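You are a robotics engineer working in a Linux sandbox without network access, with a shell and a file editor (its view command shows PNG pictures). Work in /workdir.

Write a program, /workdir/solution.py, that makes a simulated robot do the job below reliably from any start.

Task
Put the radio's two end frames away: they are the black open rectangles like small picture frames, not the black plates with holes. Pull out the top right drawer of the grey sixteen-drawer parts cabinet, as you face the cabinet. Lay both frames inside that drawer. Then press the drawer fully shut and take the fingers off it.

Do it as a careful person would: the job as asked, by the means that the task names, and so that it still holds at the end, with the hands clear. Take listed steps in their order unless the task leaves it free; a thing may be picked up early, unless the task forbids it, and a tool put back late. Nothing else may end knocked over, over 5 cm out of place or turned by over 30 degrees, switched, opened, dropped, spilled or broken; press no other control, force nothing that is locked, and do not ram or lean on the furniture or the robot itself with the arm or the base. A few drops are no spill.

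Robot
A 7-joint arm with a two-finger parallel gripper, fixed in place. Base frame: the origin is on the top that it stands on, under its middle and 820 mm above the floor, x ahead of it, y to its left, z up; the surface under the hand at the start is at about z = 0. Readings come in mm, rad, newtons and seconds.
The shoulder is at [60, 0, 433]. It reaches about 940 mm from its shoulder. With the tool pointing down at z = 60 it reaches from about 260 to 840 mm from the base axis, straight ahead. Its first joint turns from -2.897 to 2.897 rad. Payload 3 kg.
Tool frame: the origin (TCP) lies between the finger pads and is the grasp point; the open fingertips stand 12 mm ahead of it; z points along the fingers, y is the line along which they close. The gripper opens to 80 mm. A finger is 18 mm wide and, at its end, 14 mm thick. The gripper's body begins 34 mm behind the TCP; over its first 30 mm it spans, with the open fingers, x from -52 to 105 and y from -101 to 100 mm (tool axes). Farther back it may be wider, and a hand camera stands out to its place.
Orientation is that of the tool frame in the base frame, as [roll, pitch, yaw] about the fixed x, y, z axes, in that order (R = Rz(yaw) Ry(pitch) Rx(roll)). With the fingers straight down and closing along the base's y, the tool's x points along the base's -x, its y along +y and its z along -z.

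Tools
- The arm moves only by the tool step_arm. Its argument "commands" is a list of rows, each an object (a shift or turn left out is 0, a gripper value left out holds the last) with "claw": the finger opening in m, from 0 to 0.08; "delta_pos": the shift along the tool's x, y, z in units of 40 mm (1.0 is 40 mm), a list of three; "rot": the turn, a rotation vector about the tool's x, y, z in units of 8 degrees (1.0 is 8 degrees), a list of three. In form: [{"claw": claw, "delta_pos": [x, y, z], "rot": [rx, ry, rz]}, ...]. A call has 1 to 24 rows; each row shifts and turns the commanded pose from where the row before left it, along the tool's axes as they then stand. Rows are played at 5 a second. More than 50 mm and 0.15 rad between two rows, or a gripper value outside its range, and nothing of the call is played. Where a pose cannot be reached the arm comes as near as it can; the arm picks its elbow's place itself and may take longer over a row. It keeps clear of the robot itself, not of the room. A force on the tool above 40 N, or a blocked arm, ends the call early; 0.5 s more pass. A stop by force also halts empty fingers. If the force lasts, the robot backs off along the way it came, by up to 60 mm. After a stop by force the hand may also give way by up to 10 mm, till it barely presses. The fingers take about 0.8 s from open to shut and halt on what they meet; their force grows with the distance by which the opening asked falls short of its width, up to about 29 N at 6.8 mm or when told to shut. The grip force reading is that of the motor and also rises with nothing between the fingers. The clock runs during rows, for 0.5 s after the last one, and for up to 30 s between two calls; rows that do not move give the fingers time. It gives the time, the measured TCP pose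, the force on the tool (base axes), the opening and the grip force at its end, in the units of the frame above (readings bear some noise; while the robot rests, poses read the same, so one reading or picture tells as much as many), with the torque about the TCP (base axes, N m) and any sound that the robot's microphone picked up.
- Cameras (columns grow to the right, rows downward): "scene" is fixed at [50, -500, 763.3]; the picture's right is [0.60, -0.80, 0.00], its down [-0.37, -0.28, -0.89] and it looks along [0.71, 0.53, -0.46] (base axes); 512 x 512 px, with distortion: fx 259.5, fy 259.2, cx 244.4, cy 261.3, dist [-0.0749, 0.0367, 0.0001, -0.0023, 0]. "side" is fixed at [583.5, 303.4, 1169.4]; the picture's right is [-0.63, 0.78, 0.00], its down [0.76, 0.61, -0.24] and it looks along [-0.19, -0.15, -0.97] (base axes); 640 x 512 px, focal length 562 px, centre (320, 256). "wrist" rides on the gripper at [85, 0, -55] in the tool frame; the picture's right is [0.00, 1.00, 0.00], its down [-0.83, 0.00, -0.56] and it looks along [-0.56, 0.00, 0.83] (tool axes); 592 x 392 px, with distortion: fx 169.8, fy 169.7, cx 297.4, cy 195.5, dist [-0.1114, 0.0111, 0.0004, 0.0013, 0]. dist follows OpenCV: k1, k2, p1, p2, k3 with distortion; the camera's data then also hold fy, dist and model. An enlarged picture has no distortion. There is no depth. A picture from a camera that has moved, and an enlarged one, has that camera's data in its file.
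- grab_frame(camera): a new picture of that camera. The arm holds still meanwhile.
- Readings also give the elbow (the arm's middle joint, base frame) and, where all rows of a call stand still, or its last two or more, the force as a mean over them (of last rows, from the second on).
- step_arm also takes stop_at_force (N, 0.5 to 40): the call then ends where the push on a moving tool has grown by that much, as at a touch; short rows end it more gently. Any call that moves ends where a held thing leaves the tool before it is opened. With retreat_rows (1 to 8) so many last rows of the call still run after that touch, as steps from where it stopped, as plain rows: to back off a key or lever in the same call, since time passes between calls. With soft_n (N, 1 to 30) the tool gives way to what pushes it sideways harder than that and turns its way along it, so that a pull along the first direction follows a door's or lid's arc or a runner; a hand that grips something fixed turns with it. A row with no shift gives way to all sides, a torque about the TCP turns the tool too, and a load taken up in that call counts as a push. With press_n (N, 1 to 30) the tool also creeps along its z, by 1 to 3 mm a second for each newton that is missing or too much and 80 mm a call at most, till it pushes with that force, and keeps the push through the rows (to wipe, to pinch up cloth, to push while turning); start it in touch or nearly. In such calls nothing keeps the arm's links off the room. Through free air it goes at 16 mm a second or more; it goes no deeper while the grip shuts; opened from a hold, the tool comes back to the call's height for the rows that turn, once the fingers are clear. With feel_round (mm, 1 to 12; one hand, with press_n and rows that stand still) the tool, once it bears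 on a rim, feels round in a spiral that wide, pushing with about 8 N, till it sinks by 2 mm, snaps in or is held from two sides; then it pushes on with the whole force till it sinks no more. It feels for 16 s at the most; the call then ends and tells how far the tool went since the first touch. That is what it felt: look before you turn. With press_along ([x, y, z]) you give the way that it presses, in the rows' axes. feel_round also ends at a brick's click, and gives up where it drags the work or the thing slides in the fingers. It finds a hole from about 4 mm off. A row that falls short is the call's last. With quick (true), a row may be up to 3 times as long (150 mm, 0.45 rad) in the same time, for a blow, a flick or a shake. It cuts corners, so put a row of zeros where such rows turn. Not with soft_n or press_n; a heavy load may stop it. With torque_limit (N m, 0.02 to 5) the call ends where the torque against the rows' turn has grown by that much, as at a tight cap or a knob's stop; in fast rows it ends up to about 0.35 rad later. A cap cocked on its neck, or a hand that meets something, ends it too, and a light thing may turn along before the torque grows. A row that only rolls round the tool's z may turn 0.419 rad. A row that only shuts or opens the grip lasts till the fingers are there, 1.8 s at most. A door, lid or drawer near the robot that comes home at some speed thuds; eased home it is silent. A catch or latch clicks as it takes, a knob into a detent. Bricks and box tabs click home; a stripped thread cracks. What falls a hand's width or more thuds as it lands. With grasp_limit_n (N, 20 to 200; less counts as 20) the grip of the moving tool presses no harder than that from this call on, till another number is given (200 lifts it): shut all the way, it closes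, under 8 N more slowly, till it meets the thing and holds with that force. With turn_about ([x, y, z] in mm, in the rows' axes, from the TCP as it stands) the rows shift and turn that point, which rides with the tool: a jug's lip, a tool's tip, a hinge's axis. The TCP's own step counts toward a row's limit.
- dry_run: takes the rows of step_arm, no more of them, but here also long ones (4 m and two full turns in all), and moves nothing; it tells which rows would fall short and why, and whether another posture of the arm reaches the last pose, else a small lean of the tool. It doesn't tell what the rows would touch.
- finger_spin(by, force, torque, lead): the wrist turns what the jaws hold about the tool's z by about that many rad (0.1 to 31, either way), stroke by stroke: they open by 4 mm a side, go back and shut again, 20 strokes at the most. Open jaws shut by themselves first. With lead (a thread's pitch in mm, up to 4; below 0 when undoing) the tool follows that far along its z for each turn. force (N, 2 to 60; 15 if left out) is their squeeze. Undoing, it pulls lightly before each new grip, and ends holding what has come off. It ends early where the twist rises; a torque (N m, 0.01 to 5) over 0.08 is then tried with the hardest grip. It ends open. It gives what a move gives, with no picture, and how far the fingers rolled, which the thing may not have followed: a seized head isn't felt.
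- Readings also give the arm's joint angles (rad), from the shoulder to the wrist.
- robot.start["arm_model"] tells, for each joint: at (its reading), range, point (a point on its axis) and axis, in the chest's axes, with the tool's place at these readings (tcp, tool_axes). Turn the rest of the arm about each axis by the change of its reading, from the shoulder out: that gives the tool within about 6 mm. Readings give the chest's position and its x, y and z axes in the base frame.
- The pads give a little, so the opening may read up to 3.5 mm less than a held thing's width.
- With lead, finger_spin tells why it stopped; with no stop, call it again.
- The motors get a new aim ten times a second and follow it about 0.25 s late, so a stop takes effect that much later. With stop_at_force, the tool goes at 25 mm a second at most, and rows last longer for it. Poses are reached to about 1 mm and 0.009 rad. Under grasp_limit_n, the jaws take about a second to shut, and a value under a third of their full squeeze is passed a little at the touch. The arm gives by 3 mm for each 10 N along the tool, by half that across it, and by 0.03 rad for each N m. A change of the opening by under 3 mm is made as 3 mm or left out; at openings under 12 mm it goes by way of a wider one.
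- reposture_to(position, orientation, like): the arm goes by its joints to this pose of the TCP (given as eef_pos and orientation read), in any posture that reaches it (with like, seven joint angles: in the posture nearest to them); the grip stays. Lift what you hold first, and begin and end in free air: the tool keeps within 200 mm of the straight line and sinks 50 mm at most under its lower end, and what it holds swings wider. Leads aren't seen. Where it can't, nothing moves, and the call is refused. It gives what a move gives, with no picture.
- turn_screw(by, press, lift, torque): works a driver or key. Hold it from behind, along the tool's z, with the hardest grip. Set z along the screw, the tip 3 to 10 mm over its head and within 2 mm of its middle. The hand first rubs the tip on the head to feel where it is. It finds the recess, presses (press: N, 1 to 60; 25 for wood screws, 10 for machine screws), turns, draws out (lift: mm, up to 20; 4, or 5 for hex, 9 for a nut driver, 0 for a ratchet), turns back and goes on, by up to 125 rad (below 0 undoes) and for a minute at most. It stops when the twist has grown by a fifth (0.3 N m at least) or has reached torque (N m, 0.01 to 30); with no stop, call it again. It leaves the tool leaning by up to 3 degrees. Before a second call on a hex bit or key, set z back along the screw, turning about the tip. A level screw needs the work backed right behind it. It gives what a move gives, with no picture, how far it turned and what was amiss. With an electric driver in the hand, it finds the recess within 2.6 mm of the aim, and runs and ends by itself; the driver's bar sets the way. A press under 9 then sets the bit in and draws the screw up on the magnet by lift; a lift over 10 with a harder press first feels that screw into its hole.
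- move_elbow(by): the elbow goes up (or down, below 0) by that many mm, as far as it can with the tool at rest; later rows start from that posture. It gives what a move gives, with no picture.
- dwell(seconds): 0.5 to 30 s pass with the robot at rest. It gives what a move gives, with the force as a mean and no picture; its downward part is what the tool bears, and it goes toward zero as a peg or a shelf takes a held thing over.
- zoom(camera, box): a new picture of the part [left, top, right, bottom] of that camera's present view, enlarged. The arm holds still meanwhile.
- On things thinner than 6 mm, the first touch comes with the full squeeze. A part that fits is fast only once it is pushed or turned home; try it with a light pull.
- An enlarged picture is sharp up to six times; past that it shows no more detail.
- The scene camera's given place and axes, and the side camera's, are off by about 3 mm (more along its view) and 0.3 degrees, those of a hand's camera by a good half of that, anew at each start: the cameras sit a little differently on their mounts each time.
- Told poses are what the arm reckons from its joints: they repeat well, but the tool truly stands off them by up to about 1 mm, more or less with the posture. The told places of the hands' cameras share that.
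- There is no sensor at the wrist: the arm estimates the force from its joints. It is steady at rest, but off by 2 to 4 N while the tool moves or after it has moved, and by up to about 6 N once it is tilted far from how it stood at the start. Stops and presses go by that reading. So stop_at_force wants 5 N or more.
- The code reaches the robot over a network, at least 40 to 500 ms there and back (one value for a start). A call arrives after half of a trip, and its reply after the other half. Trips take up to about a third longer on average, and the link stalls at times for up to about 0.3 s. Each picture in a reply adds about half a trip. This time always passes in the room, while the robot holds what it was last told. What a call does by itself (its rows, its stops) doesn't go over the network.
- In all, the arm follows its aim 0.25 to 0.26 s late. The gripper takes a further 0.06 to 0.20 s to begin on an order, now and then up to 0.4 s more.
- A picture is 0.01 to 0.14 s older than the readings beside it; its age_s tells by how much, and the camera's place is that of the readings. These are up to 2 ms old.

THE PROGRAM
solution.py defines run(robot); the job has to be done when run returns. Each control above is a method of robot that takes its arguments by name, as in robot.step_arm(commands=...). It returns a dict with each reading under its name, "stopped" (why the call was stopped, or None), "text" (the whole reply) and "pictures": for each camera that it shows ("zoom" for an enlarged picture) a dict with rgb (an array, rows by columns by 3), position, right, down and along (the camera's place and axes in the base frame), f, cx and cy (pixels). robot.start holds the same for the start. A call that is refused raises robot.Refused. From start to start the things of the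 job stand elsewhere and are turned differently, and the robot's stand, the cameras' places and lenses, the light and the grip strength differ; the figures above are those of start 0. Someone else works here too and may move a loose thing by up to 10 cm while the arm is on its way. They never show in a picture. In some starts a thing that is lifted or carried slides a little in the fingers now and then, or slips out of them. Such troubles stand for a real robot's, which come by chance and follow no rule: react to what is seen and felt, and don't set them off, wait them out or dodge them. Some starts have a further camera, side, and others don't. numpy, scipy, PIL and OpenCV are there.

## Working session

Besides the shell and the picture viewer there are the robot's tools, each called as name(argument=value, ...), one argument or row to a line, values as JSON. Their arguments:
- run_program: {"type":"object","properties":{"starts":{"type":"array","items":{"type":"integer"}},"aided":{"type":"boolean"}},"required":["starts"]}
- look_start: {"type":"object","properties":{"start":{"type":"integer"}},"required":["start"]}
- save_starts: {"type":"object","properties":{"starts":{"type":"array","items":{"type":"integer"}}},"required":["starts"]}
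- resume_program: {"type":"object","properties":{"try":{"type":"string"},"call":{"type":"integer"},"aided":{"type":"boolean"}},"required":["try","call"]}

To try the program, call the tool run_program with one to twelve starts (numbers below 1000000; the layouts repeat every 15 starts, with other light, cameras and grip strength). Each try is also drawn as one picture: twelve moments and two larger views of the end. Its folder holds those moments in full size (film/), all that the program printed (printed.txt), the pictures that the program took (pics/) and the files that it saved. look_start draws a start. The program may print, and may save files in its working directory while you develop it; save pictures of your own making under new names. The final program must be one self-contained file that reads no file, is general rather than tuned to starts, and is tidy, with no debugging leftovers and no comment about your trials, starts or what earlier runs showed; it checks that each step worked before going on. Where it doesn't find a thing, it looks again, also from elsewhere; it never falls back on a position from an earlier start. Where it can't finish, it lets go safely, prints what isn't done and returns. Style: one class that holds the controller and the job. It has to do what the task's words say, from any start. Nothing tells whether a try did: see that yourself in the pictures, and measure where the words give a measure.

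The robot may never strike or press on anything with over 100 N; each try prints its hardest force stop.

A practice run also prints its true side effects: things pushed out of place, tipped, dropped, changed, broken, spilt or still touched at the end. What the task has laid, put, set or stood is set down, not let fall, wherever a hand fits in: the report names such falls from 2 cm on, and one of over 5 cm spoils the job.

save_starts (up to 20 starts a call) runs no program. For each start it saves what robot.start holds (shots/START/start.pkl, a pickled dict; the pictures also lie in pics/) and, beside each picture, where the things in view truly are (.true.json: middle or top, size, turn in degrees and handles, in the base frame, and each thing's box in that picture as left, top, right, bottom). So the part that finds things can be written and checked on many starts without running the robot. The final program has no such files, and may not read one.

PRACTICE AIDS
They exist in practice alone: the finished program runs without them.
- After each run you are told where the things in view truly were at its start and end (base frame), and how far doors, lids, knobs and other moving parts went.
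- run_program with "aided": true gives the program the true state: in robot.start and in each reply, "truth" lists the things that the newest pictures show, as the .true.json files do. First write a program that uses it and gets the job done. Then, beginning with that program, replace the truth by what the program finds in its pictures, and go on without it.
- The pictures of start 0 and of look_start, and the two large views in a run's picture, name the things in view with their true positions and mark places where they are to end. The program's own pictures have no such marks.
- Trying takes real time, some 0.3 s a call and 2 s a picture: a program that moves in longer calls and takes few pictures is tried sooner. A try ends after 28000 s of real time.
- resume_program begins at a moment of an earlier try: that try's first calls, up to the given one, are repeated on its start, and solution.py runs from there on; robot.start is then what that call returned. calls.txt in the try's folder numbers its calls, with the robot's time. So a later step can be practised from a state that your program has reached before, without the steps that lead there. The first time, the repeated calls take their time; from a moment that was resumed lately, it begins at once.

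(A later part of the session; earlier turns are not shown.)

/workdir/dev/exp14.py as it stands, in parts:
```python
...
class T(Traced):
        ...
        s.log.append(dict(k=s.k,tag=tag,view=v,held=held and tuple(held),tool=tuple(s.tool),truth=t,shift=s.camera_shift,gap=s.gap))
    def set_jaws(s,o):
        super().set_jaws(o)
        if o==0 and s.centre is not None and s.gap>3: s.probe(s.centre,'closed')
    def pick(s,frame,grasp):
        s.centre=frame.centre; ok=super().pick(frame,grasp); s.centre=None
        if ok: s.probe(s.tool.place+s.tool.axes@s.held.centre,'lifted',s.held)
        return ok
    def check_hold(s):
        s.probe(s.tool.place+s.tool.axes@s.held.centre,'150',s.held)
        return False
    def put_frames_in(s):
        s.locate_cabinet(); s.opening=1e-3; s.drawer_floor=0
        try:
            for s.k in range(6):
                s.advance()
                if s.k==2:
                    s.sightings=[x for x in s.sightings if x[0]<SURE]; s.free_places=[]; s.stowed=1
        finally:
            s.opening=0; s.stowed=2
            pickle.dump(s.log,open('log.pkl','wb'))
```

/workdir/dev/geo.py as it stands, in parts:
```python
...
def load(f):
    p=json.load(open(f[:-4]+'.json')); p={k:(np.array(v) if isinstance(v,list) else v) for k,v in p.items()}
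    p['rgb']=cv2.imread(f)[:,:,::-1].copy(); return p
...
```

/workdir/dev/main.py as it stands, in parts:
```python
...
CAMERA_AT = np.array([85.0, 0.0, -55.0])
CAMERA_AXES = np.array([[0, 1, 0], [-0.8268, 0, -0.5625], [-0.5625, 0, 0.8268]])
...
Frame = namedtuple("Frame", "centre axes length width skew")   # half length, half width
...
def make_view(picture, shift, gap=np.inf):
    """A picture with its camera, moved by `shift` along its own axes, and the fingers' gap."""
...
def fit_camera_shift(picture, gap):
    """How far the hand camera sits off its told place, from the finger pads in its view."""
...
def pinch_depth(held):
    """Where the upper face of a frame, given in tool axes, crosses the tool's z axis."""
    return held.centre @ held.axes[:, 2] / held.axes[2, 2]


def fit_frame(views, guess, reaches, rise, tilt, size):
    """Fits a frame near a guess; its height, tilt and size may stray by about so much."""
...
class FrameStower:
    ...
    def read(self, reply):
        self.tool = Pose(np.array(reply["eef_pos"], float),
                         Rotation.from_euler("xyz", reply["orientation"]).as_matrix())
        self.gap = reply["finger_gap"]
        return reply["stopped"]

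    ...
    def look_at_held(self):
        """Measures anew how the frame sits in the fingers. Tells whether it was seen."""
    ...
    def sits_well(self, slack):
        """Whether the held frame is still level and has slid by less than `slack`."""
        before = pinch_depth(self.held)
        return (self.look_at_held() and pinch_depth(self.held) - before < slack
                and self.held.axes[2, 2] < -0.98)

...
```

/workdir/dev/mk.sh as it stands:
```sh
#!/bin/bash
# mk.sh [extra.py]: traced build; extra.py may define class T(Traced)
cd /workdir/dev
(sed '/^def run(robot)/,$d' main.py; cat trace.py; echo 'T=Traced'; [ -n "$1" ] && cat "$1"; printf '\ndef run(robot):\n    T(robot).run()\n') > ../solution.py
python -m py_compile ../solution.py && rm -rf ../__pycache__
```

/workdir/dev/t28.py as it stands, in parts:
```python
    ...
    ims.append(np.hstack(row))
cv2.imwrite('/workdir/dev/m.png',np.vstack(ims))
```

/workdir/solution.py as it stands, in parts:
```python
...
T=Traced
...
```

run_program(
  starts=[208,209,210,211,212,213,214,215],
)

```text
start 208: the program ran to its end; ended at 189 s after 99 calls; force stops 1, the hardest at 40 N; side effects: none; picture: runs/040_start208/film.png
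truly, at the start (base frame, mm): top right parts cabinet drawer middle [665.0, 364.0, 248.0], slid to 0.0 (shut 0.0, open 125.0); end frame middle [418.0, -156.0, 4.0], turned -87.0 degrees; top right parts cabinet drawer inside top [667.0, 364.0, 231.0], turned -90.0 degrees; end frame middle [597.0, -129.0, 4.0], turned 67.0 degrees
truly, at the end (base frame, mm): top right parts cabinet drawer middle [665.0, 364.0, 248.0], slid to -0.0 (shut 0.0, open 125.0); end frame middle [648.0, 377.0, 237.0], turned -178.0 degrees; top right parts cabinet drawer inside top [667.0, 364.0, 231.0], turned -90.0 degrees; end frame middle [676.0, 359.0, 233.0], turned -180.0 degrees; red toroid core middle [610.0, 453.0, 235.0], turned -77.0 degrees; red toroid core middle [639.0, 464.0, 235.0], turned -80.0 degrees; top third parts cabinet drawer middle [665.0, 461.0, 248.0], slid to 0.0 (shut 0.0, open 125.0); red toroid core middle [667.0, 461.0, 235.0], turned -81.0 degrees; second right parts cabinet drawer middle [665.0, 364.0, 175.0], slid to 0.0 (shut 0.0, open 125.0); spare control knob middle [612.0, 462.0, 165.0], turned -98.0 degrees; second third parts cabinet drawer middle [665.0, 461.0, 175.0], slid to 0.0 (shut 0.0, open 125.0); top second parts cabinet drawer middle [665.0, 558.0, 248.0], slid to 0.0 (shut 0.0, open 125.0); hexagon coax adapter middle [611.0, 360.0, 91.0], turned -102.0 degrees; third right parts cabinet drawer middle [665.0, 364.0, 102.0], slid to 0.0 (shut 0.0, open 125.0); second second parts cabinet drawer middle [665.0, 558.0, 175.0], slid to 0.0 (shut 0.0, open 125.0); white power resistor middle [611.0, 473.0, 89.0], turned -108.0 degrees
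truly, parts that move: top right parts cabinet drawer slides from 0 (shut) to 125 (open) mm: 0 at the start, 0 to 122.1 on the way, -0 at the end; top third parts cabinet drawer slides from 0 (shut) to 125 (open) mm: 0 at the start, 0 to 0 on the way, 0 at the end; top second parts cabinet drawer slides from 0 (shut) to 125 (open) mm: 0 at the start, 0 to 0 on the way, 0 at the end; second third parts cabinet drawer slides from 0 (shut) to 125 (open) mm: 0 at the start, 0 to 0 on the way, 0 at the end; second right parts cabinet drawer slides from 0 (shut) to 125 (open) mm: 0 at the start, 0 to 0 on the way, 0 at the end; second second parts cabinet drawer slides from 0 (shut) to 125 (open) mm: 0 at the start, 0 to 0 on the way, 0 at the end; top left parts cabinet drawer slides from 0 (shut) to 125 (open) mm: 0 at the start, 0 to 0 on the way, 0 at the end; charger's contact lid turns from 0 (shut) to 110 (open) degrees: -0 at the start, -0 to -0 on the way, -0 at the end
STOP 93.1
 [610, -93, 12] stopped in row 13: the force on the tool passed its limit at 40 N (the | 
pick [-4, 492, 8] c22 w7 5.9  | slid 0.2/4.4   | z 259.4 | dark 2323 | 
pick [175, 520, 7] c3 w11 8.1  | slid 0.5/1.7   | z 255.8 | dark 2341 | wrist (59, [6.0, 217.0, 150.0], 0.26) |

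start 209: the program ran to its end; ended at 556 s after 305 calls; force stops 2, the hardest at 40 N; side effects: none; picture: runs/040_start209/film.png
truly, at the start (base frame, mm): top right parts cabinet drawer middle [665.0, 364.0, 248.0], slid to 0.0 (shut 0.0, open 125.0); end frame middle [418.0, -156.0, 4.0], turned -87.0 degrees; end frame middle [615.0, -10.0, 3.0], turned -94.0 degrees
truly, at the end (base frame, mm): top right parts cabinet drawer middle [665.0, 364.0, 248.0], slid to -0.0 (shut 0.0, open 125.0); end frame middle [646.0, 380.0, 237.0], turned 180.0 degrees; top right parts cabinet drawer inside top [667.0, 364.0, 231.0], turned -90.0 degrees; end frame middle [642.0, 352.0, 233.0], turned 0.0 degrees; red toroid core middle [610.0, 453.0, 235.0], turned -77.0 degrees; red toroid core middle [639.0, 464.0, 235.0], turned -80.0 degrees; top third parts cabinet drawer middle [665.0, 461.0, 248.0], slid to 0.0 (shut 0.0, open 125.0); red toroid core middle [667.0, 461.0, 235.0], turned -81.0 degrees; second right parts cabinet drawer middle [665.0, 364.0, 175.0], slid to 0.0 (shut 0.0, open 125.0); spare control knob middle [612.0, 462.0, 165.0], turned -98.0 degrees; second third parts cabinet drawer middle [665.0, 461.0, 175.0], slid to 0.0 (shut 0.0, open 125.0); top second parts cabinet drawer middle [665.0, 558.0, 248.0], slid to 0.0 (shut 0.0, open 125.0); hexagon coax adapter middle [611.0, 360.0, 91.0], turned -102.0 degrees; third right parts cabinet drawer middle [665.0, 364.0, 102.0], slid to 0.0 (shut 0.0, open 125.0); second second parts cabinet drawer middle [665.0, 558.0, 175.0], slid to 0.0 (shut 0.0, open 125.0); white power resistor middle [611.0, 473.0, 89.0], turned -108.0 degrees
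truly, parts that move: top right parts cabinet drawer slides from 0 (shut) to 125 (open) mm: 0 at the start, 0 to 123.4 on the way, -0 at the end; top third parts cabinet drawer slides from 0 (shut) to 125 (open) mm: 0 at the start, 0 to 0 on the way, 0 at the end; top second parts cabinet drawer slides from 0 (shut) to 125 (open) mm: 0 at the start, 0 to 0 on the way, 0 at the end; second third parts cabinet drawer slides from 0 (shut) to 125 (open) mm: 0 at the start, 0 to 0 on the way, 0 at the end; second right parts cabinet drawer slides from 0 (shut) to 125 (open) mm: 0 at the start, 0 to 0 on the way, 0 at the end; second second parts cabinet drawer slides from 0 (shut) to 125 (open) mm: 0 at the start, 0 to 0 on the way, 0 at the end; top left parts cabinet drawer slides from 0 (shut) to 125 (open) mm: 0 at the start, 0 to 0 on the way, 0 at the end; charger's contact lid turns from 0 (shut) to 110 (open) degrees: -0 at the start, -0 to -0 on the way, -0 at the end

pick [-24, 374, 4] c37 w7 9.1  | slid 4.8/1.7 SLID  | found off [618, -10, 4] 1.1 | 
pick [-27, 376, 5] c32 w7 FAIL  | 
slide 59.6 True [14, 317, 93] 1 | 
pick [2, 357, 5] c19 w7 9.0  | slid 2.6/1.7 SLID  | STOP 216.0 [586, 3, 109] stopped in row 12: the held thing left the tool; the commanded pose is | SHORT [586.2, 3.0, 108.7] [588.7, -34.9, 108.7] | found off [569, 105, 9] 6.7 | STOP 255.9 [552, 69, 36] stopped in row 6: the held thing left the tool; the commanded pose is  | 
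pick [22, 261, 10] c30 w7 FAIL  | STOP 290.9 [566, 145, 17] stopped in row 3: the force on the tool passed its limit at 40 N (the  | 
slide 54.1 True [26, 220, 93] 0 | STOP 322.2 [543, 124, 28] stopped in row 5: the held thing left the tool; the commanded pose is  | 
pick [35, 257, 6] c6 w7 FAIL  | 
pick [37, 256, 9] c6 w7 FAIL  | 
slide 51.7 True [102, 237, 91] 0 | found off [519, 98, 5] 0.6 | STOP 410.6 [548, 50, 17] stopped in row 6: the force on the tool passed its limit at 40 N (the  | 
slide 62.5 True [44, 315, 93] 0 | 
slide 68.3 True [138, 199, 91] 0 | found off [495, 147, 5] 0.6 | 
pick [97, 218, 6] c9 w11 7.1  | slid 1.3/3.1   | z 255.8 | dark 2108 | 
pick [173, 520, 7] c1 w11 8.2  | slid 0.3/1.7   | z 257.1 | dark 1862 | wrist (60, [6.0, 216.0, 150.0], 0.26) |

start 210: the program ran to its end; ended at 193 s after 99 calls; force stops 0; side effects: none; picture: runs/040_start210/film.png
truly, at the start (base frame, mm): top right parts cabinet drawer middle [665.0, 414.0, 248.0], slid to 0.0 (shut 0.0, open 125.0); end frame middle [418.0, -106.0, 4.0], turned -87.0 degrees; end frame middle [587.0, -86.0, 4.0], turned 77.0 degrees
truly, at the end (base frame, mm): top right parts cabinet drawer middle [665.0, 414.0, 248.0], slid to -0.0 (shut 0.0, open 125.0); end frame middle [647.0, 428.0, 237.0], turned -179.0 degrees; end frame middle [674.0, 411.0, 233.0], turned -179.0 degrees; red toroid core middle [610.0, 503.0, 235.0], turned -77.0 degrees; red toroid core middle [639.0, 514.0, 235.0], turned -80.0 degrees; top third parts cabinet drawer middle [665.0, 511.0, 248.0], slid to 0.0 (shut 0.0, open 125.0); red toroid core middle [667.0, 511.0, 235.0], turned -81.0 degrees; second right parts cabinet drawer middle [665.0, 414.0, 175.0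], slid to 0.0 (shut 0.0, open 125.0); spare control knob middle [612.0, 512.0, 165.0], turned -98.0 degrees; second third parts cabinet drawer middle [665.0, 511.0, 175.0], slid to 0.0 (shut 0.0, open 125.0); top second parts cabinet drawer middle [665.0, 608.0, 248.0], slid to 0.0 (shut 0.0, open 125.0); hexagon coax adapter middle [611.0, 410.0, 91.0], turned -102.0 degrees; third right parts cabinet drawer middle [665.0, 414.0, 102.0], slid to 0.0 (shut 0.0, open 125.0); second second parts cabinet drawer middle [665.0, 608.0, 175.0], slid to 0.0 (shut 0.0, open 125.0); white power resistor middle [611.0, 523.0, 89.0], turned -108.0 degrees; third third parts cabinet drawer middle [665.0, 511.0, 102.0], slid to 0.0 (shut 0.0, open 125.0)
truly, parts that move: top right parts cabinet drawer slides from 0 (shut) to 125 (open) mm: 0 at the start, 0 to 122.9 on the way, -0 at the end; clear screw box lid turns from 0 (shut) to 175 (open) degrees: 95 at the start, 95 to 95 on the way, 95 at the end; top third parts cabinet drawer slides from 0 (shut) to 125 (open) mm: 0 at the start, 0 to 0 on the way, 0 at the end; top second parts cabinet drawer slides from 0 (shut) to 125 (open) mm: 0 at the start, 0 to 0 on the way, 0 at the end; second third parts cabinet drawer slides from 0 (shut) to 125 (open) mm: 0 at the start, 0 to 0 on the way, 0 at the end; second right parts cabinet drawer slides from 0 (shut) to 125 (open) mm: 0 at the start, 0 to 0 on the way, 0 at the end; second second parts cabinet drawer slides from 0 (shut) to 125 (open) mm: 0 at the start, 0 to 0 on the way, 0 at the end; top left parts cabinet drawer slides from 0 (shut) to 125 (open) mm: 0 at the start, 0 to 0 on the way, 0 at the end

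pick [7, 500, 8] c15 w7 6.0  | slid -0.1/3.5   | z 259.1 | dark 2188 | 
pick [176, 520, 7] c1 w11 7.6  | slid 1.7/2.4   | z 256.8 | dark 2179 | wrist (63, [7.0, 217.0, 150.0], 0.33) |

start 211: the program ran to its end; ended at 184 s after 94 calls; force stops 0; side effects: none; picture: runs/040_start211/film.png
truly, at the start (base frame, mm): top right parts cabinet drawer middle [247.0, 693.0, 248.0], slid to 0.0 (shut 0.0, open 125.0); end frame middle [441.0, 150.0, 4.0], turned -42.0 degrees; end frame middle [467.0, 369.0, 3.0], turned 133.0 degrees
truly, at the end (base frame, mm): top right parts cabinet drawer middle [247.0, 693.0, 248.0], slid to -0.0 (shut 0.0, open 125.0); end frame middle [225.0, 692.0, 237.0], turned -135.0 degrees; end frame middle [256.0, 698.0, 233.0], turned 45.0 degrees; red toroid core middle [146.0, 716.0, 235.0], turned -32.0 degrees; red toroid core middle [159.0, 744.0, 235.0], turned -35.0 degrees; top third parts cabinet drawer middle [179.0, 761.0, 248.0], slid to 0.0 (shut 0.0, open 125.0); red toroid core middle [180.0, 763.0, 235.0], turned -36.0 degrees; second right parts cabinet drawer middle [247.0, 693.0, 175.0], slid to 0.0 (shut 0.0, open 125.0); spare control knob middle [141.0, 724.0, 165.0], turned -53.0 degrees; second third parts cabinet drawer middle [179.0, 761.0, 175.0], slid to 0.0 (shut 0.0, open 125.0); top second parts cabinet drawer middle [110.0, 830.0, 248.0], slid to 0.0 (shut 0.0, open 125.0); hexagon coax adapter middle [212.0, 651.0, 91.0], turned -57.0 degrees; third right parts cabinet drawer middle [247.0, 693.0, 102.0], slid to 0.0 (shut 0.0, open 125.0); second second parts cabinet drawer middle [110.0, 830.0, 175.0], slid to 0.0 (shut 0.0, open 125.0); white power resistor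 middle [133.0, 732.0, 89.0], turned -63.0 degrees; blue capacitor middle [5.0, 858.0, 237.0], turned -47.0 degrees
truly, parts that move: top right parts cabinet drawer slides from 0 (shut) to 125 (open) mm: 0 at the start, 0 to 122.4 on the way, -0 at the end; clear screw box lid turns from 0 (shut) to 175 (open) degrees: 95 at the start, 95 to 95 on the way, 95 at the end; top third parts cabinet drawer slides from 0 (shut) to 125 (open) mm: 0 at the start, 0 to 0 on the way, 0 at the end; top second parts cabinet drawer slides from 0 (shut) to 125 (open) mm: 0 at the start, 0 to 0 on the way, 0 at the end; second third parts cabinet drawer slides from 0 (shut) to 125 (open) mm: 0 at the start, 0 to 0 on the way, 0 at the end; second right parts cabinet drawer slides from 0 (shut) to 125 (open) mm: 0 at the start, 0 to 0 on the way, 0 at the end; second second parts cabinet drawer slides from 0 (shut) to 125 (open) mm: 0 at the start, 0 to 0 on the way, 0 at the end; top left parts cabinet drawer slides from 0 (shut) to 125 (open) mm: 0 at the start, 0 to 0 on the way, 0 at the end

pick [1, 385, 5] c17 w7 8.4  | slid 0.3/1.8   | z 260.7 | dark 2195 | 
pick [174, 522, 6] c1 w11 8.1  | slid 0.5/2.1   | z 255.6 | dark 2184 | wrist (67, [5.0, 216.0, 149.0], 0.06) |

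start 212: the program ran to its end; ended at 227 s after 119 calls; force stops 0; side effects: none; picture: runs/040_start212/film.png
truly, at the start (base frame, mm): top right parts cabinet drawer middle [212.0, 728.0, 248.0], slid to 0.0 (shut 0.0, open 125.0); end frame middle [406.0, 185.0, 4.0], turned -42.0 degrees; end frame middle [471.0, 281.0, 3.0], turned 148.0 degrees
truly, at the end (base frame, mm): top right parts cabinet drawer middle [212.0, 728.0, 248.0], slid to -0.0 (shut 0.0, open 125.0); end frame middle [209.0, 706.0, 237.0], turned 44.0 degrees; end frame middle [195.0, 730.0, 233.0], turned -135.0 degrees; red toroid core middle [111.0, 752.0, 235.0], turned -32.0 degrees; red toroid core middle [123.0, 780.0, 235.0], turned -35.0 degrees; top third parts cabinet drawer middle [143.0, 797.0, 248.0], slid to 0.0 (shut 0.0, open 125.0); red toroid core middle [145.0, 798.0, 235.0], turned -36.0 degrees; second right parts cabinet drawer middle [212.0, 728.0, 175.0], slid to 0.0 (shut 0.0, open 125.0); spare control knob middle [105.0, 759.0, 165.0], turned -53.0 degrees; second third parts cabinet drawer middle [143.0, 797.0, 175.0], slid to 0.0 (shut 0.0, open 125.0); top second parts cabinet drawer middle [75.0, 865.0, 248.0], slid to 0.0 (shut 0.0, open 125.0); hexagon coax adapter middle [176.0, 687.0, 91.0], turned -57.0 degrees; third right parts cabinet drawer middle [212.0, 728.0, 102.0], slid to 0.0 (shut 0.0, open 125.0); second second parts cabinet drawer middle [75.0, 865.0, 175.0], slid to 0.0 (shut 0.0, open 125.0); white power resistor middle [97.0, 767.0, 89.0], turned -63.0 degrees; third third parts cabinet drawer middle [143.0, 797.0, 102.0], slid to 0.0 (shut 0.0, open 125.0)
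truly, parts that move: top right parts cabinet drawer slides from 0 (shut) to 125 (open) mm: 0 at the start, 0 to 122.4 on the way, -0 at the end; clear screw box lid turns from 0 (shut) to 175 (open) degrees: 95 at the start, 95 to 95 on the way, 95 at the end; top third parts cabinet drawer slides from 0 (shut) to 125 (open) mm: 0 at the start, 0 to 0 on the way, 0 at the end; top second parts cabinet drawer slides from 0 (shut) to 125 (open) mm: 0 at the start, 0 to 0 on the way, 0 at the end; second third parts cabinet drawer slides from 0 (shut) to 125 (open) mm: 0 at the start, 0 to 0 on the way, 0 at the end; second right parts cabinet drawer slides from 0 (shut) to 125 (open) mm: 0 at the start, 0 to 0 on the way, 0 at the end; second second parts cabinet drawer slides from 0 (shut) to 125 (open) mm: 0 at the start, 0 to 0 on the way, 0 at the end; top left parts cabinet drawer slides from 0 (shut) to 125 (open) mm: 0 at the start, 0 to 0 on the way, 0 at the end

pick [59, 500, 5] c2 w7 7.9  | slid 1.3/2.5   | z 255.7 | dark 2076 | 
pick [173, 522, 7] c1 w11 8.3  | TEXT 151.4 heard: thud | STOP 151.4 [354, 474, 109] stopped in row 16: the held thing left the tool; the commanded pose is | SHORT [354.3, 473.8, 108.8] [311.6, 518.4, 148.4] | found off [338, 486, 9] 5.8 | 
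pick [9, 260, 11] c28 w11 7.5  | slid 0.2/2.8   | z 256.0 | dark 2154 | wrist (62, [6.0, 217.0, 149.0], 0.29) |

start 213: the program ran to its end; ended at 193 s after 99 calls; force stops 0; side effects: none; picture: runs/040_start213/film.png
truly, at the start (base frame, mm): top right parts cabinet drawer middle [141.0, 799.0, 248.0], slid to 0.0 (shut 0.0, open 125.0); end frame middle [335.0, 256.0, 4.0], turned -42.0 degrees; end frame middle [375.0, 475.0, 3.0], turned 152.0 degrees; red toroid core middle [40.0, 822.0, 235.0], turned -32.0 degrees; top third parts cabinet drawer middle [73.0, 867.0, 248.0], slid to 0.0 (shut 0.0, open 125.0)
truly, at the end (base frame, mm): top right parts cabinet drawer middle [141.0, 799.0, 248.0], slid to -0.0 (shut 0.0, open 125.0); end frame middle [119.0, 796.0, 238.0], turned -135.0 degrees; top right parts cabinet drawer inside top [143.0, 800.0, 231.0], turned -45.0 degrees; end frame middle [126.0, 804.0, 233.0], turned -135.0 degrees; red toroid core middle [40.0, 822.0, 235.0], turned -32.0 degrees; red toroid core middle [53.0, 850.0, 235.0], turned -35.0 degrees; top third parts cabinet drawer middle [73.0, 867.0, 248.0], slid to 0.0 (shut 0.0, open 125.0); red toroid core middle [74.0, 869.0, 235.0], turned -36.0 degrees; second right parts cabinet drawer middle [141.0, 799.0, 175.0], slid to 0.0 (shut 0.0, open 125.0); spare control knob middle [35.0, 830.0, 165.0], turned -53.0 degrees; second third parts cabinet drawer middle [73.0, 867.0, 175.0], slid to 0.0 (shut 0.0, open 125.0); top second parts cabinet drawer middle [4.0, 936.0, 248.0], slid to 0.0 (shut 0.0, open 125.0); hexagon coax adapter middle [106.0, 757.0, 91.0], turned -57.0 degrees; third right parts cabinet drawer middle [141.0, 799.0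, 102.0], slid to 0.0 (shut 0.0, open 125.0); second second parts cabinet drawer middle [4.0, 936.0, 175.0], slid to 0.0 (shut 0.0, open 125.0); white power resistor middle [27.0, 838.0, 89.0], turned -63.0 degrees
truly, parts that move: top right parts cabinet drawer slides from 0 (shut) to 125 (open) mm: 0 at the start, 0 to 122.2 on the way, -0 at the end; top third parts cabinet drawer slides from 0 (shut) to 125 (open) mm: 0 at the start, 0 to 0 on the way, 0 at the end; top second parts cabinet drawer slides from 0 (shut) to 125 (open) mm: 0 at the start, 0 to 0 on the way, 0 at the end; second third parts cabinet drawer slides from 0 (shut) to 125 (open) mm: 0 at the start, 0 to 0 on the way, 0 at the end; second right parts cabinet drawer slides from 0 (shut) to 125 (open) mm: 0 at the start, 0 to 0 on the way, 0 at the end; second second parts cabinet drawer slides from 0 (shut) to 125 (open) mm: 0 at the start, 0 to 0 on the way, 0 at the end; top left parts cabinet drawer slides from 0 (shut) to 125 (open) mm: 0 at the start, 0 to 0 on the way, 0 at the end; third third parts cabinet drawer slides from 0 (shut) to 125 (open) mm: 0 at the start, 0 to 0 on the way, 0 at the end

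pick [-10, 394, 5] c3 w7 8.8  | slid -5.2/1.8   | z 255.4 | dark 2170 | 
pick [173, 521, 7] c0 w11 8.0  | slid 0.5/2.2   | z 256.4 | dark 1173 | wrist (95, [29.0, -1.0, 267.0], -0.45) |

start 214: the program ran to its end; ended at 193 s after 97 calls; force stops 0; side effects: none; picture: runs/040_start214/film.png
truly, at the start (base frame, mm): top right parts cabinet drawer middle [665.0, 364.0, 248.0], slid to 0.0 (shut 0.0, open 125.0); end frame middle [418.0, -156.0, 4.0], turned -87.0 degrees; end frame middle [574.0, -115.0, 4.0], turned 80.0 degrees
truly, at the end (base frame, mm): top right parts cabinet drawer middle [665.0, 364.0, 248.0], slid to -0.0 (shut 0.0, open 125.0); end frame middle [644.0, 382.0, 238.0], turned -180.0 degrees; end frame middle [655.0, 379.0, 233.0], turned 180.0 degrees; red toroid core middle [610.0, 453.0, 235.0], turned -77.0 degrees; red toroid core middle [639.0, 464.0, 235.0], turned -80.0 degrees; top third parts cabinet drawer middle [665.0, 461.0, 248.0], slid to 0.0 (shut 0.0, open 125.0); red toroid core middle [667.0, 461.0, 235.0], turned -81.0 degrees; quartz crystal middle [609.0, 351.0, 160.0], turned -94.0 degrees; second right parts cabinet drawer middle [665.0, 364.0, 175.0], slid to 0.0 (shut 0.0, open 125.0); spare control knob middle [612.0, 462.0, 165.0], turned -98.0 degrees; second third parts cabinet drawer middle [665.0, 461.0, 175.0], slid to 0.0 (shut 0.0, open 125.0); top second parts cabinet drawer middle [665.0, 558.0, 248.0], slid to 0.0 (shut 0.0, open 125.0); hexagon coax adapter middle [611.0, 360.0, 91.0], turned -102.0 degrees; third right parts cabinet drawer middle [665.0, 364.0, 102.0], slid to 0.0 (shut 0.0, open 125.0); second second parts cabinet drawer middle [665.0,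 558.0, 175.0], slid to 0.0 (shut 0.0, open 125.0); white power resistor middle [611.0, 473.0, 89.0], turned -108.0 degrees
truly, parts that move: top right parts cabinet drawer slides from 0 (shut) to 125 (open) mm: 0 at the start, 0 to 122.3 on the way, -0 at the end; top third parts cabinet drawer slides from 0 (shut) to 125 (open) mm: 0 at the start, 0 to 0 on the way, 0 at the end; top second parts cabinet drawer slides from 0 (shut) to 125 (open) mm: 0 at the start, 0 to 0 on the way, 0 at the end; second third parts cabinet drawer slides from 0 (shut) to 125 (open) mm: 0 at the start, 0 to 0 on the way, 0 at the end; second right parts cabinet drawer slides from 0 (shut) to 125 (open) mm: 0 at the start, 0 to 0 on the way, 0 at the end; charger's contact lid turns from 0 (shut) to 110 (open) degrees: -0 at the start, -0 to -0 on the way, -0 at the end; clear screw box lid turns from 0 (shut) to 175 (open) degrees: 95 at the start, 95 to 95 on the way, 95 at the end; bench power switch turns from -12 (shut) to 12 (open) degrees: 12 at the start, 12 to 12 on the way, 12 at the end

pick [16, 479, 7] c27 w7 9.3  | slid 0.7/1.7   | z 256.7 | dark 2129 | 
pick [172, 522, 6] c1 w11 8.5  | slid 0.8/1.8   | z 257.8 | dark 1526 | wrist (48, [6.0, 217.0, 151.0], 0.46) |

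start 215: the program ran to its end; ended at 299 s after 139 calls; force stops 0; side effects: none; picture: runs/040_start215/film.png
truly, at the start (base frame, mm): top right parts cabinet drawer middle [665.0, 365.0, 248.0], slid to 0.0 (shut 0.0, open 125.0); end frame middle [418.0, -156.0, 4.0], turned -87.0 degrees; top right parts cabinet drawer inside top [667.0, 365.0, 231.0], turned -90.0 degrees; end frame middle [605.0, -64.0, 3.0], turned -74.0 degrees
truly, at the end (base frame, mm): top right parts cabinet drawer middle [665.0, 365.0, 248.0], slid to -0.0 (shut 0.0, open 125.0); end frame middle [647.0, 377.0, 237.0], turned -178.0 degrees; end frame middle [672.0, 362.0, 233.0], turned 2.0 degrees; red toroid core middle [610.0, 453.0, 235.0], turned -77.0 degrees; red toroid core middle [639.0, 464.0, 235.0], turned -80.0 degrees; top third parts cabinet drawer middle [665.0, 462.0, 248.0], slid to 0.0 (shut 0.0, open 125.0); red toroid core middle [667.0, 461.0, 235.0], turned -81.0 degrees; second right parts cabinet drawer middle [665.0, 365.0, 175.0], slid to 0.0 (shut 0.0, open 125.0); spare control knob middle [611.0, 462.0, 165.0], turned -98.0 degrees; second third parts cabinet drawer middle [665.0, 462.0, 175.0], slid to 0.0 (shut 0.0, open 125.0); top second parts cabinet drawer middle [665.0, 559.0, 248.0], slid to 0.0 (shut 0.0, open 125.0); hexagon coax adapter middle [611.0, 361.0, 91.0], turned -102.0 degrees; third right parts cabinet drawer middle [665.0, 365.0, 102.0], slid to 0.0 (shut 0.0, open 125.0); second second parts cabinet drawer middle [665.0, 559.0, 175.0], slid to 0.0 (shut 0.0, open 125.0); white power resistor middle [611.0, 473.0, 89.0], turned -108.0 degrees; third third parts cabinet drawer middle [665.0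, 462.0, 102.0], slid to 0.0 (shut 0.0, open 125.0)
truly, parts that move: top right parts cabinet drawer slides from 0 (shut) to 125 (open) mm: 0 at the start, 0 to 122.4 on the way, -0 at the end; top third parts cabinet drawer slides from 0 (shut) to 125 (open) mm: 0 at the start, 0 to 0 on the way, 0 at the end; top second parts cabinet drawer slides from 0 (shut) to 125 (open) mm: 0 at the start, 0 to 0 on the way, 0 at the end; second third parts cabinet drawer slides from 0 (shut) to 125 (open) mm: 0 at the start, 0 to 0 on the way, 0 at the end; second right parts cabinet drawer slides from 0 (shut) to 125 (open) mm: 0 at the start, 0 to 0 on the way, 0 at the end; second second parts cabinet drawer slides from 0 (shut) to 125 (open) mm: 0 at the start, 0 to 0 on the way, 0 at the end; top left parts cabinet drawer slides from 0 (shut) to 125 (open) mm: 0 at the start, 0 to 0 on the way, 0 at the end; charger's contact lid turns from 0 (shut) to 110 (open) degrees: -0 at the start, -0 to -0 on the way, -0 at the end

pick [-13, 429, 6] c14 w7 7.7  | slid -0.2/2.3   | z 260.3 | dark 2150 | 
pick [174, 522, 7] c4 w11 7.8  | slid 4.0/2.4 SLID  | found off [419, -160, 5] 0.7 | 
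pick [173, 523, 6] c4 w11 8.7  | TEXT 220.3 heard: thud | STOP 220.3 [587, -62, 111] stopped in row 12: the held thing left the tool; the commanded pose is | SHORT [587.1, -61.8, 110.7] [588.2, 145.5, 149.5] | found off [578, -87, 7] 2.4 | 
pick [15, 450, 8] c6 w11 5.2  | slid 1.9/4.5   | z 257.7 | dark 2158 | wrist (54, [4.0, 218.0, 151.0], 0.35) |
```

```bash
cd /workdir; cmp dev/main.py dev/main_v7.py && echo same; ls runs | tail -9; ls runs/040_start213/pics | grep png | tr '\n' ' '; echo; ls runs/040_start209/pics | grep png | tr '\n' ' '
```

```text
same
039_start97
040_start208
040_start209
040_start210
040_start211
040_start212
040_start213
040_start214
040_start215
000_scene.png 000_side.png 000_wrist.png 004_zoom.png 006_zoom.png 007_wrist.png 010_zoom.png 011_wrist.png 014_zoom.png 015_wrist.png 019_zoom.png 021_zoom.png 037_zoom.png 042_zoom.png 044_zoom.png 047_zoom.png 048_zoom.png 053_zoom.png 061_zoom.png 064_zoom.png 074_zoom.png 079_zoom.png 081_zoom.png 083_zoom.png 084_zoom.png 089_zoom.png 097_zoom.png 099_zoom.png 109_zoom.png 
000_scene.png 000_side.png 000_wrist.png 004_zoom.png 005_zoom.png 006_wrist.png 009_zoom.png 010_wrist.png 013_zoom.png 014_wrist.png 018_zoom.png 020_zoom.png 036_zoom.png 041_zoom.png 043_zoom.png 045_zoom.png 046_zoom.png 052_zoom.png 060_zoom.png 062_zoom.png 074_zoom.png 076_zoom.png 078_zoom.png 081_zoom.png 083_zoom.png 085_zoom.png 086_zoom.png 092_zoom.png 095_zoom.png 098_zoom.png 100_zoom.png 101_zoom.png 114_zoom.png 116_zoom.png 118_zoom.png 119_zoom.png 124_zoom.png 130_zoom.png 133_zoom.png 139_zoom.png 141_zoom.png 143_zoom.png 145_zoom.png 147_zoom.png 149_zoom.png 150_zoom.png 155_zoom.png 166_zoom.png 168_zoom.png 171_zoom.png 172_zoom.png 185_zoom.png 187_zoom.png 189_zoom.png 190_zoom.png 195_zoom.png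 206_zoom.png 208_zoom.png 211_zoom.png 212_zoom.png 217_zoom.png 224_zoom.png 226_zoom.png 228_zoom.png 229_zoom.png 241_zoom.png 243_zoom.png 246_zoom.png 247_zoom.png 258_zoom.png 260_zoom.png 262_zoom.png 263_zoom.png 275_zoom.png 277_zoom.png 279_zoom.png 280_zoom.png 286_zoom.png 292_zoom.png 294_zoom.png 303_zoom.png 307_zoom.png 309_zoom.png 311_zoom.png 312_zoom.png 317_zoom.png 323_zoom.png 325_zoom.png 334_zoom.png 
```

```bash
cd /workdir; cat > dev/mont2.py <<'E'
import sys,cv2,numpy as np
n=int(sys.argv[1]); T=[]
for f in sys.argv[2:]:
    i=cv2.imread(f); s=min(375/i.shape[1],290/i.shape[0]); i=cv2.resize(i,None,fx=s,fy=s,interpolation=cv2.INTER_AREA)
    t=np.zeros((290,375,3),np.uint8); t[:i.shape[0],:i.shape[1]]=np.clip(i*1.6,0,255)[:290,:375]; cv2.putText(t,f.split('/')[1][-3:]+' '+f[-12:-9],(3,14),0,0.5,(0,255,255),1); T.append(t)
while len(T)%n: T.append(T[0]*0)
cv2.imwrite('/workdir/dev/m.png',np.vstack([np.hstack(T[k:k+n]) for k in range(0,len(T),n)]))
E
python dev/mont2.py 4 runs/040_start213/pics/{053,061,064,074}_zoom.png runs/040_start209/pics/{045,060,062,118,149,171,211,279}_zoom.png
```

```text
(no output)
```

View /workdir/dev/m.png

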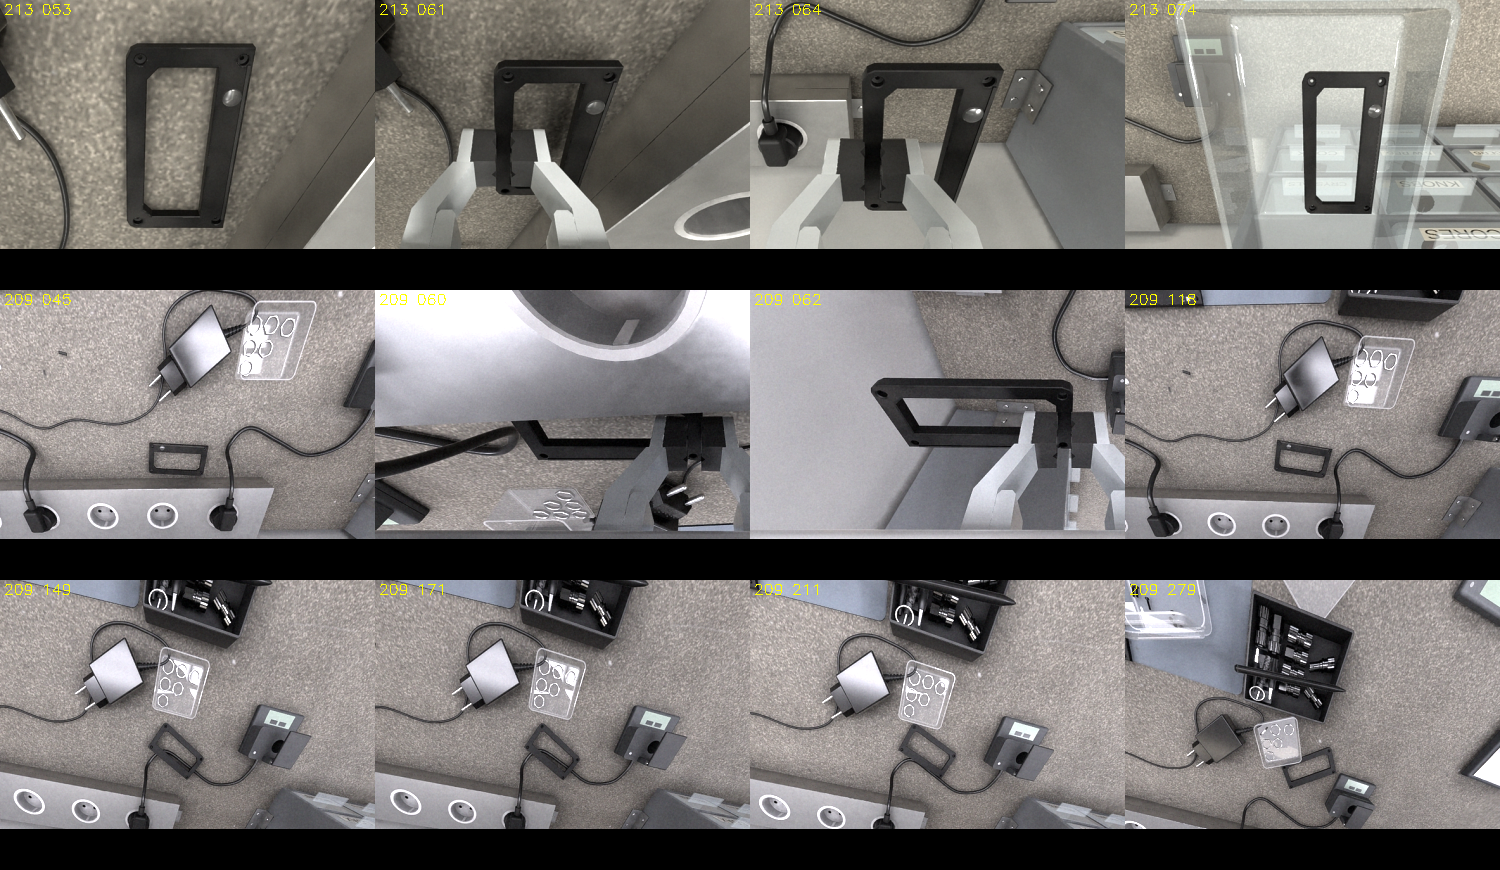

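```bash
cd /workdir; cat > dev/t32.py <<'E'
import sys,json,glob,os; sys.path.insert(0,'/workdir/dev')
from main import *
from PIL import Image
np.set_printoptions(precision=1,suppress=True,linewidth=200)
def pic(f):
    p=json.load(open(f[:-3]+'json')); p['rgb']=np.array(Image.open(f).convert('RGB')); return p
def guesses():
    for side,skew in product((-1,1),(-2,2)):
        for x in range(-15,16,5):
            yield Frame(np.array([x,side*17.5,9.]),np.diag([1.,-1,-1]),42.6,23.2,skew)
        yield Frame(np.array([0,side*38.7,9.]),np.array([[0,1.,0],[1,0,0],[0,0,-1]]),42.6,23.2,skew)
for run,pairs in (('040_start209',[(60,62),(130,133),(292,294),(323,325)]),('040_start213',[(61,64),(97,99)])):
    d=f'/workdir/runs/{run}/pics/'
    shift,sh=fit_camera_shift(pic(d+'004_zoom.png'),80.2); print(run,shift,sh)
    for a,b in pairs:
        V=[dict(make_view(pic(d+'%03d_zoom.png'%k),shift,8.0),eye=CAMERA_AT+shift@CAMERA_AXES,axes=CAMERA_AXES) for k in (a,b)]
        fits=[(fit_frame([V[1]],g,(5,2.5,1.2),3,0.06,0.01),g) for g in guesses()]
        (s,sh),g=max(fits,key=lambda f:f[0][1]-0.02*np.linalg.norm(f[0][0].centre-f[1].centre))
        r,rs=fit_frame([V[0]],g,(5,2.5,1.2),3,0.06,0.01)
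        tilt=lambda f:Rotation.from_matrix(f.axes@g.axes.T).as_rotvec(degrees=True)
        print(a,b,'guess',g.centre,'ref %.2f %.1f'%(rs,pinch_depth(r)),r.centre,tilt(r),'check %.2f %.1f'%(sh,pinch_depth(s)),s.centre,tilt(s))
E
python dev/t32.py; rm -rf dev/__pycache__
```

```text
040_start209 [ 1.2 -0.9 -2.9] 1.0
60 62 guess [  0.  -38.7   9. ] ref 0.49 10.3 [ -2.1 -41.5  10.7] [-0.6 -1.  -1.3] check 1.00 15.7 [ -4.  -41.4  16.1] [-0.3  2.4  0.6]
130 133 guess [  0.  -38.7   9. ] ref 1.00 11.8 [ -6.5 -41.1  11.3] [0.8 0.4 0.5] check 1.00 13.9 [ -6.7 -41.6  14. ] [0.4 2.6 0.6]
292 294 guess [ 15.  -17.5   9. ] ref 1.00 7.4 [ 13.1 -17.    9.3] [-4.8 -2.1 -1.4] check 0.91 9.6 [ 13.3 -17.2  11.8] [-4.6 -3.6 -0.5]
323 325 guess [-10.   17.5   9. ] ref 0.91 10.1 [-11.   19.8   9.9] [-0.8  0.3  0.2] check 0.98 10.1 [-8.6 19.   9.6] [-3.6  4.3 -2.2]
040_start213 [-1.2 -0.7 -0.5] 1.0
61 64 guess [-5.  17.5  9. ] ref 0.94 15.7 [-4.4 20.4 15.8] [-0.4  2.7 -1.6] check 0.98 8.8 [-2.5 18.7  9.7] [ 3.1 -2.9  2. ]
97 99 guess [ 0.  17.5  9. ] ref 0.94 11.2 [-0.1 18.7  9.8] [-4.1  3.4 -2. ] check 1.00 11.3 [-0.  18.7 10. ] [-4.1  3.6 -2.2]
```

```bash
cd /workdir; python - <<'E'
s=open('dev/exp14.py').read()
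a=s.index('    def set_jaws(s,o)'); b=s.index('    def pick(s')
s=s[:a]+s[b:]
s=s.replace("def check_hold(s):","def look_at_held(s): return True\n    def sits_well(s,slack):")
s=s.replace("if s.k==2:","if s.k==3:")
open('dev/exp14.py','w').write(s)
E
dev/mk.sh exp14.py
```

```text
(no output)
```

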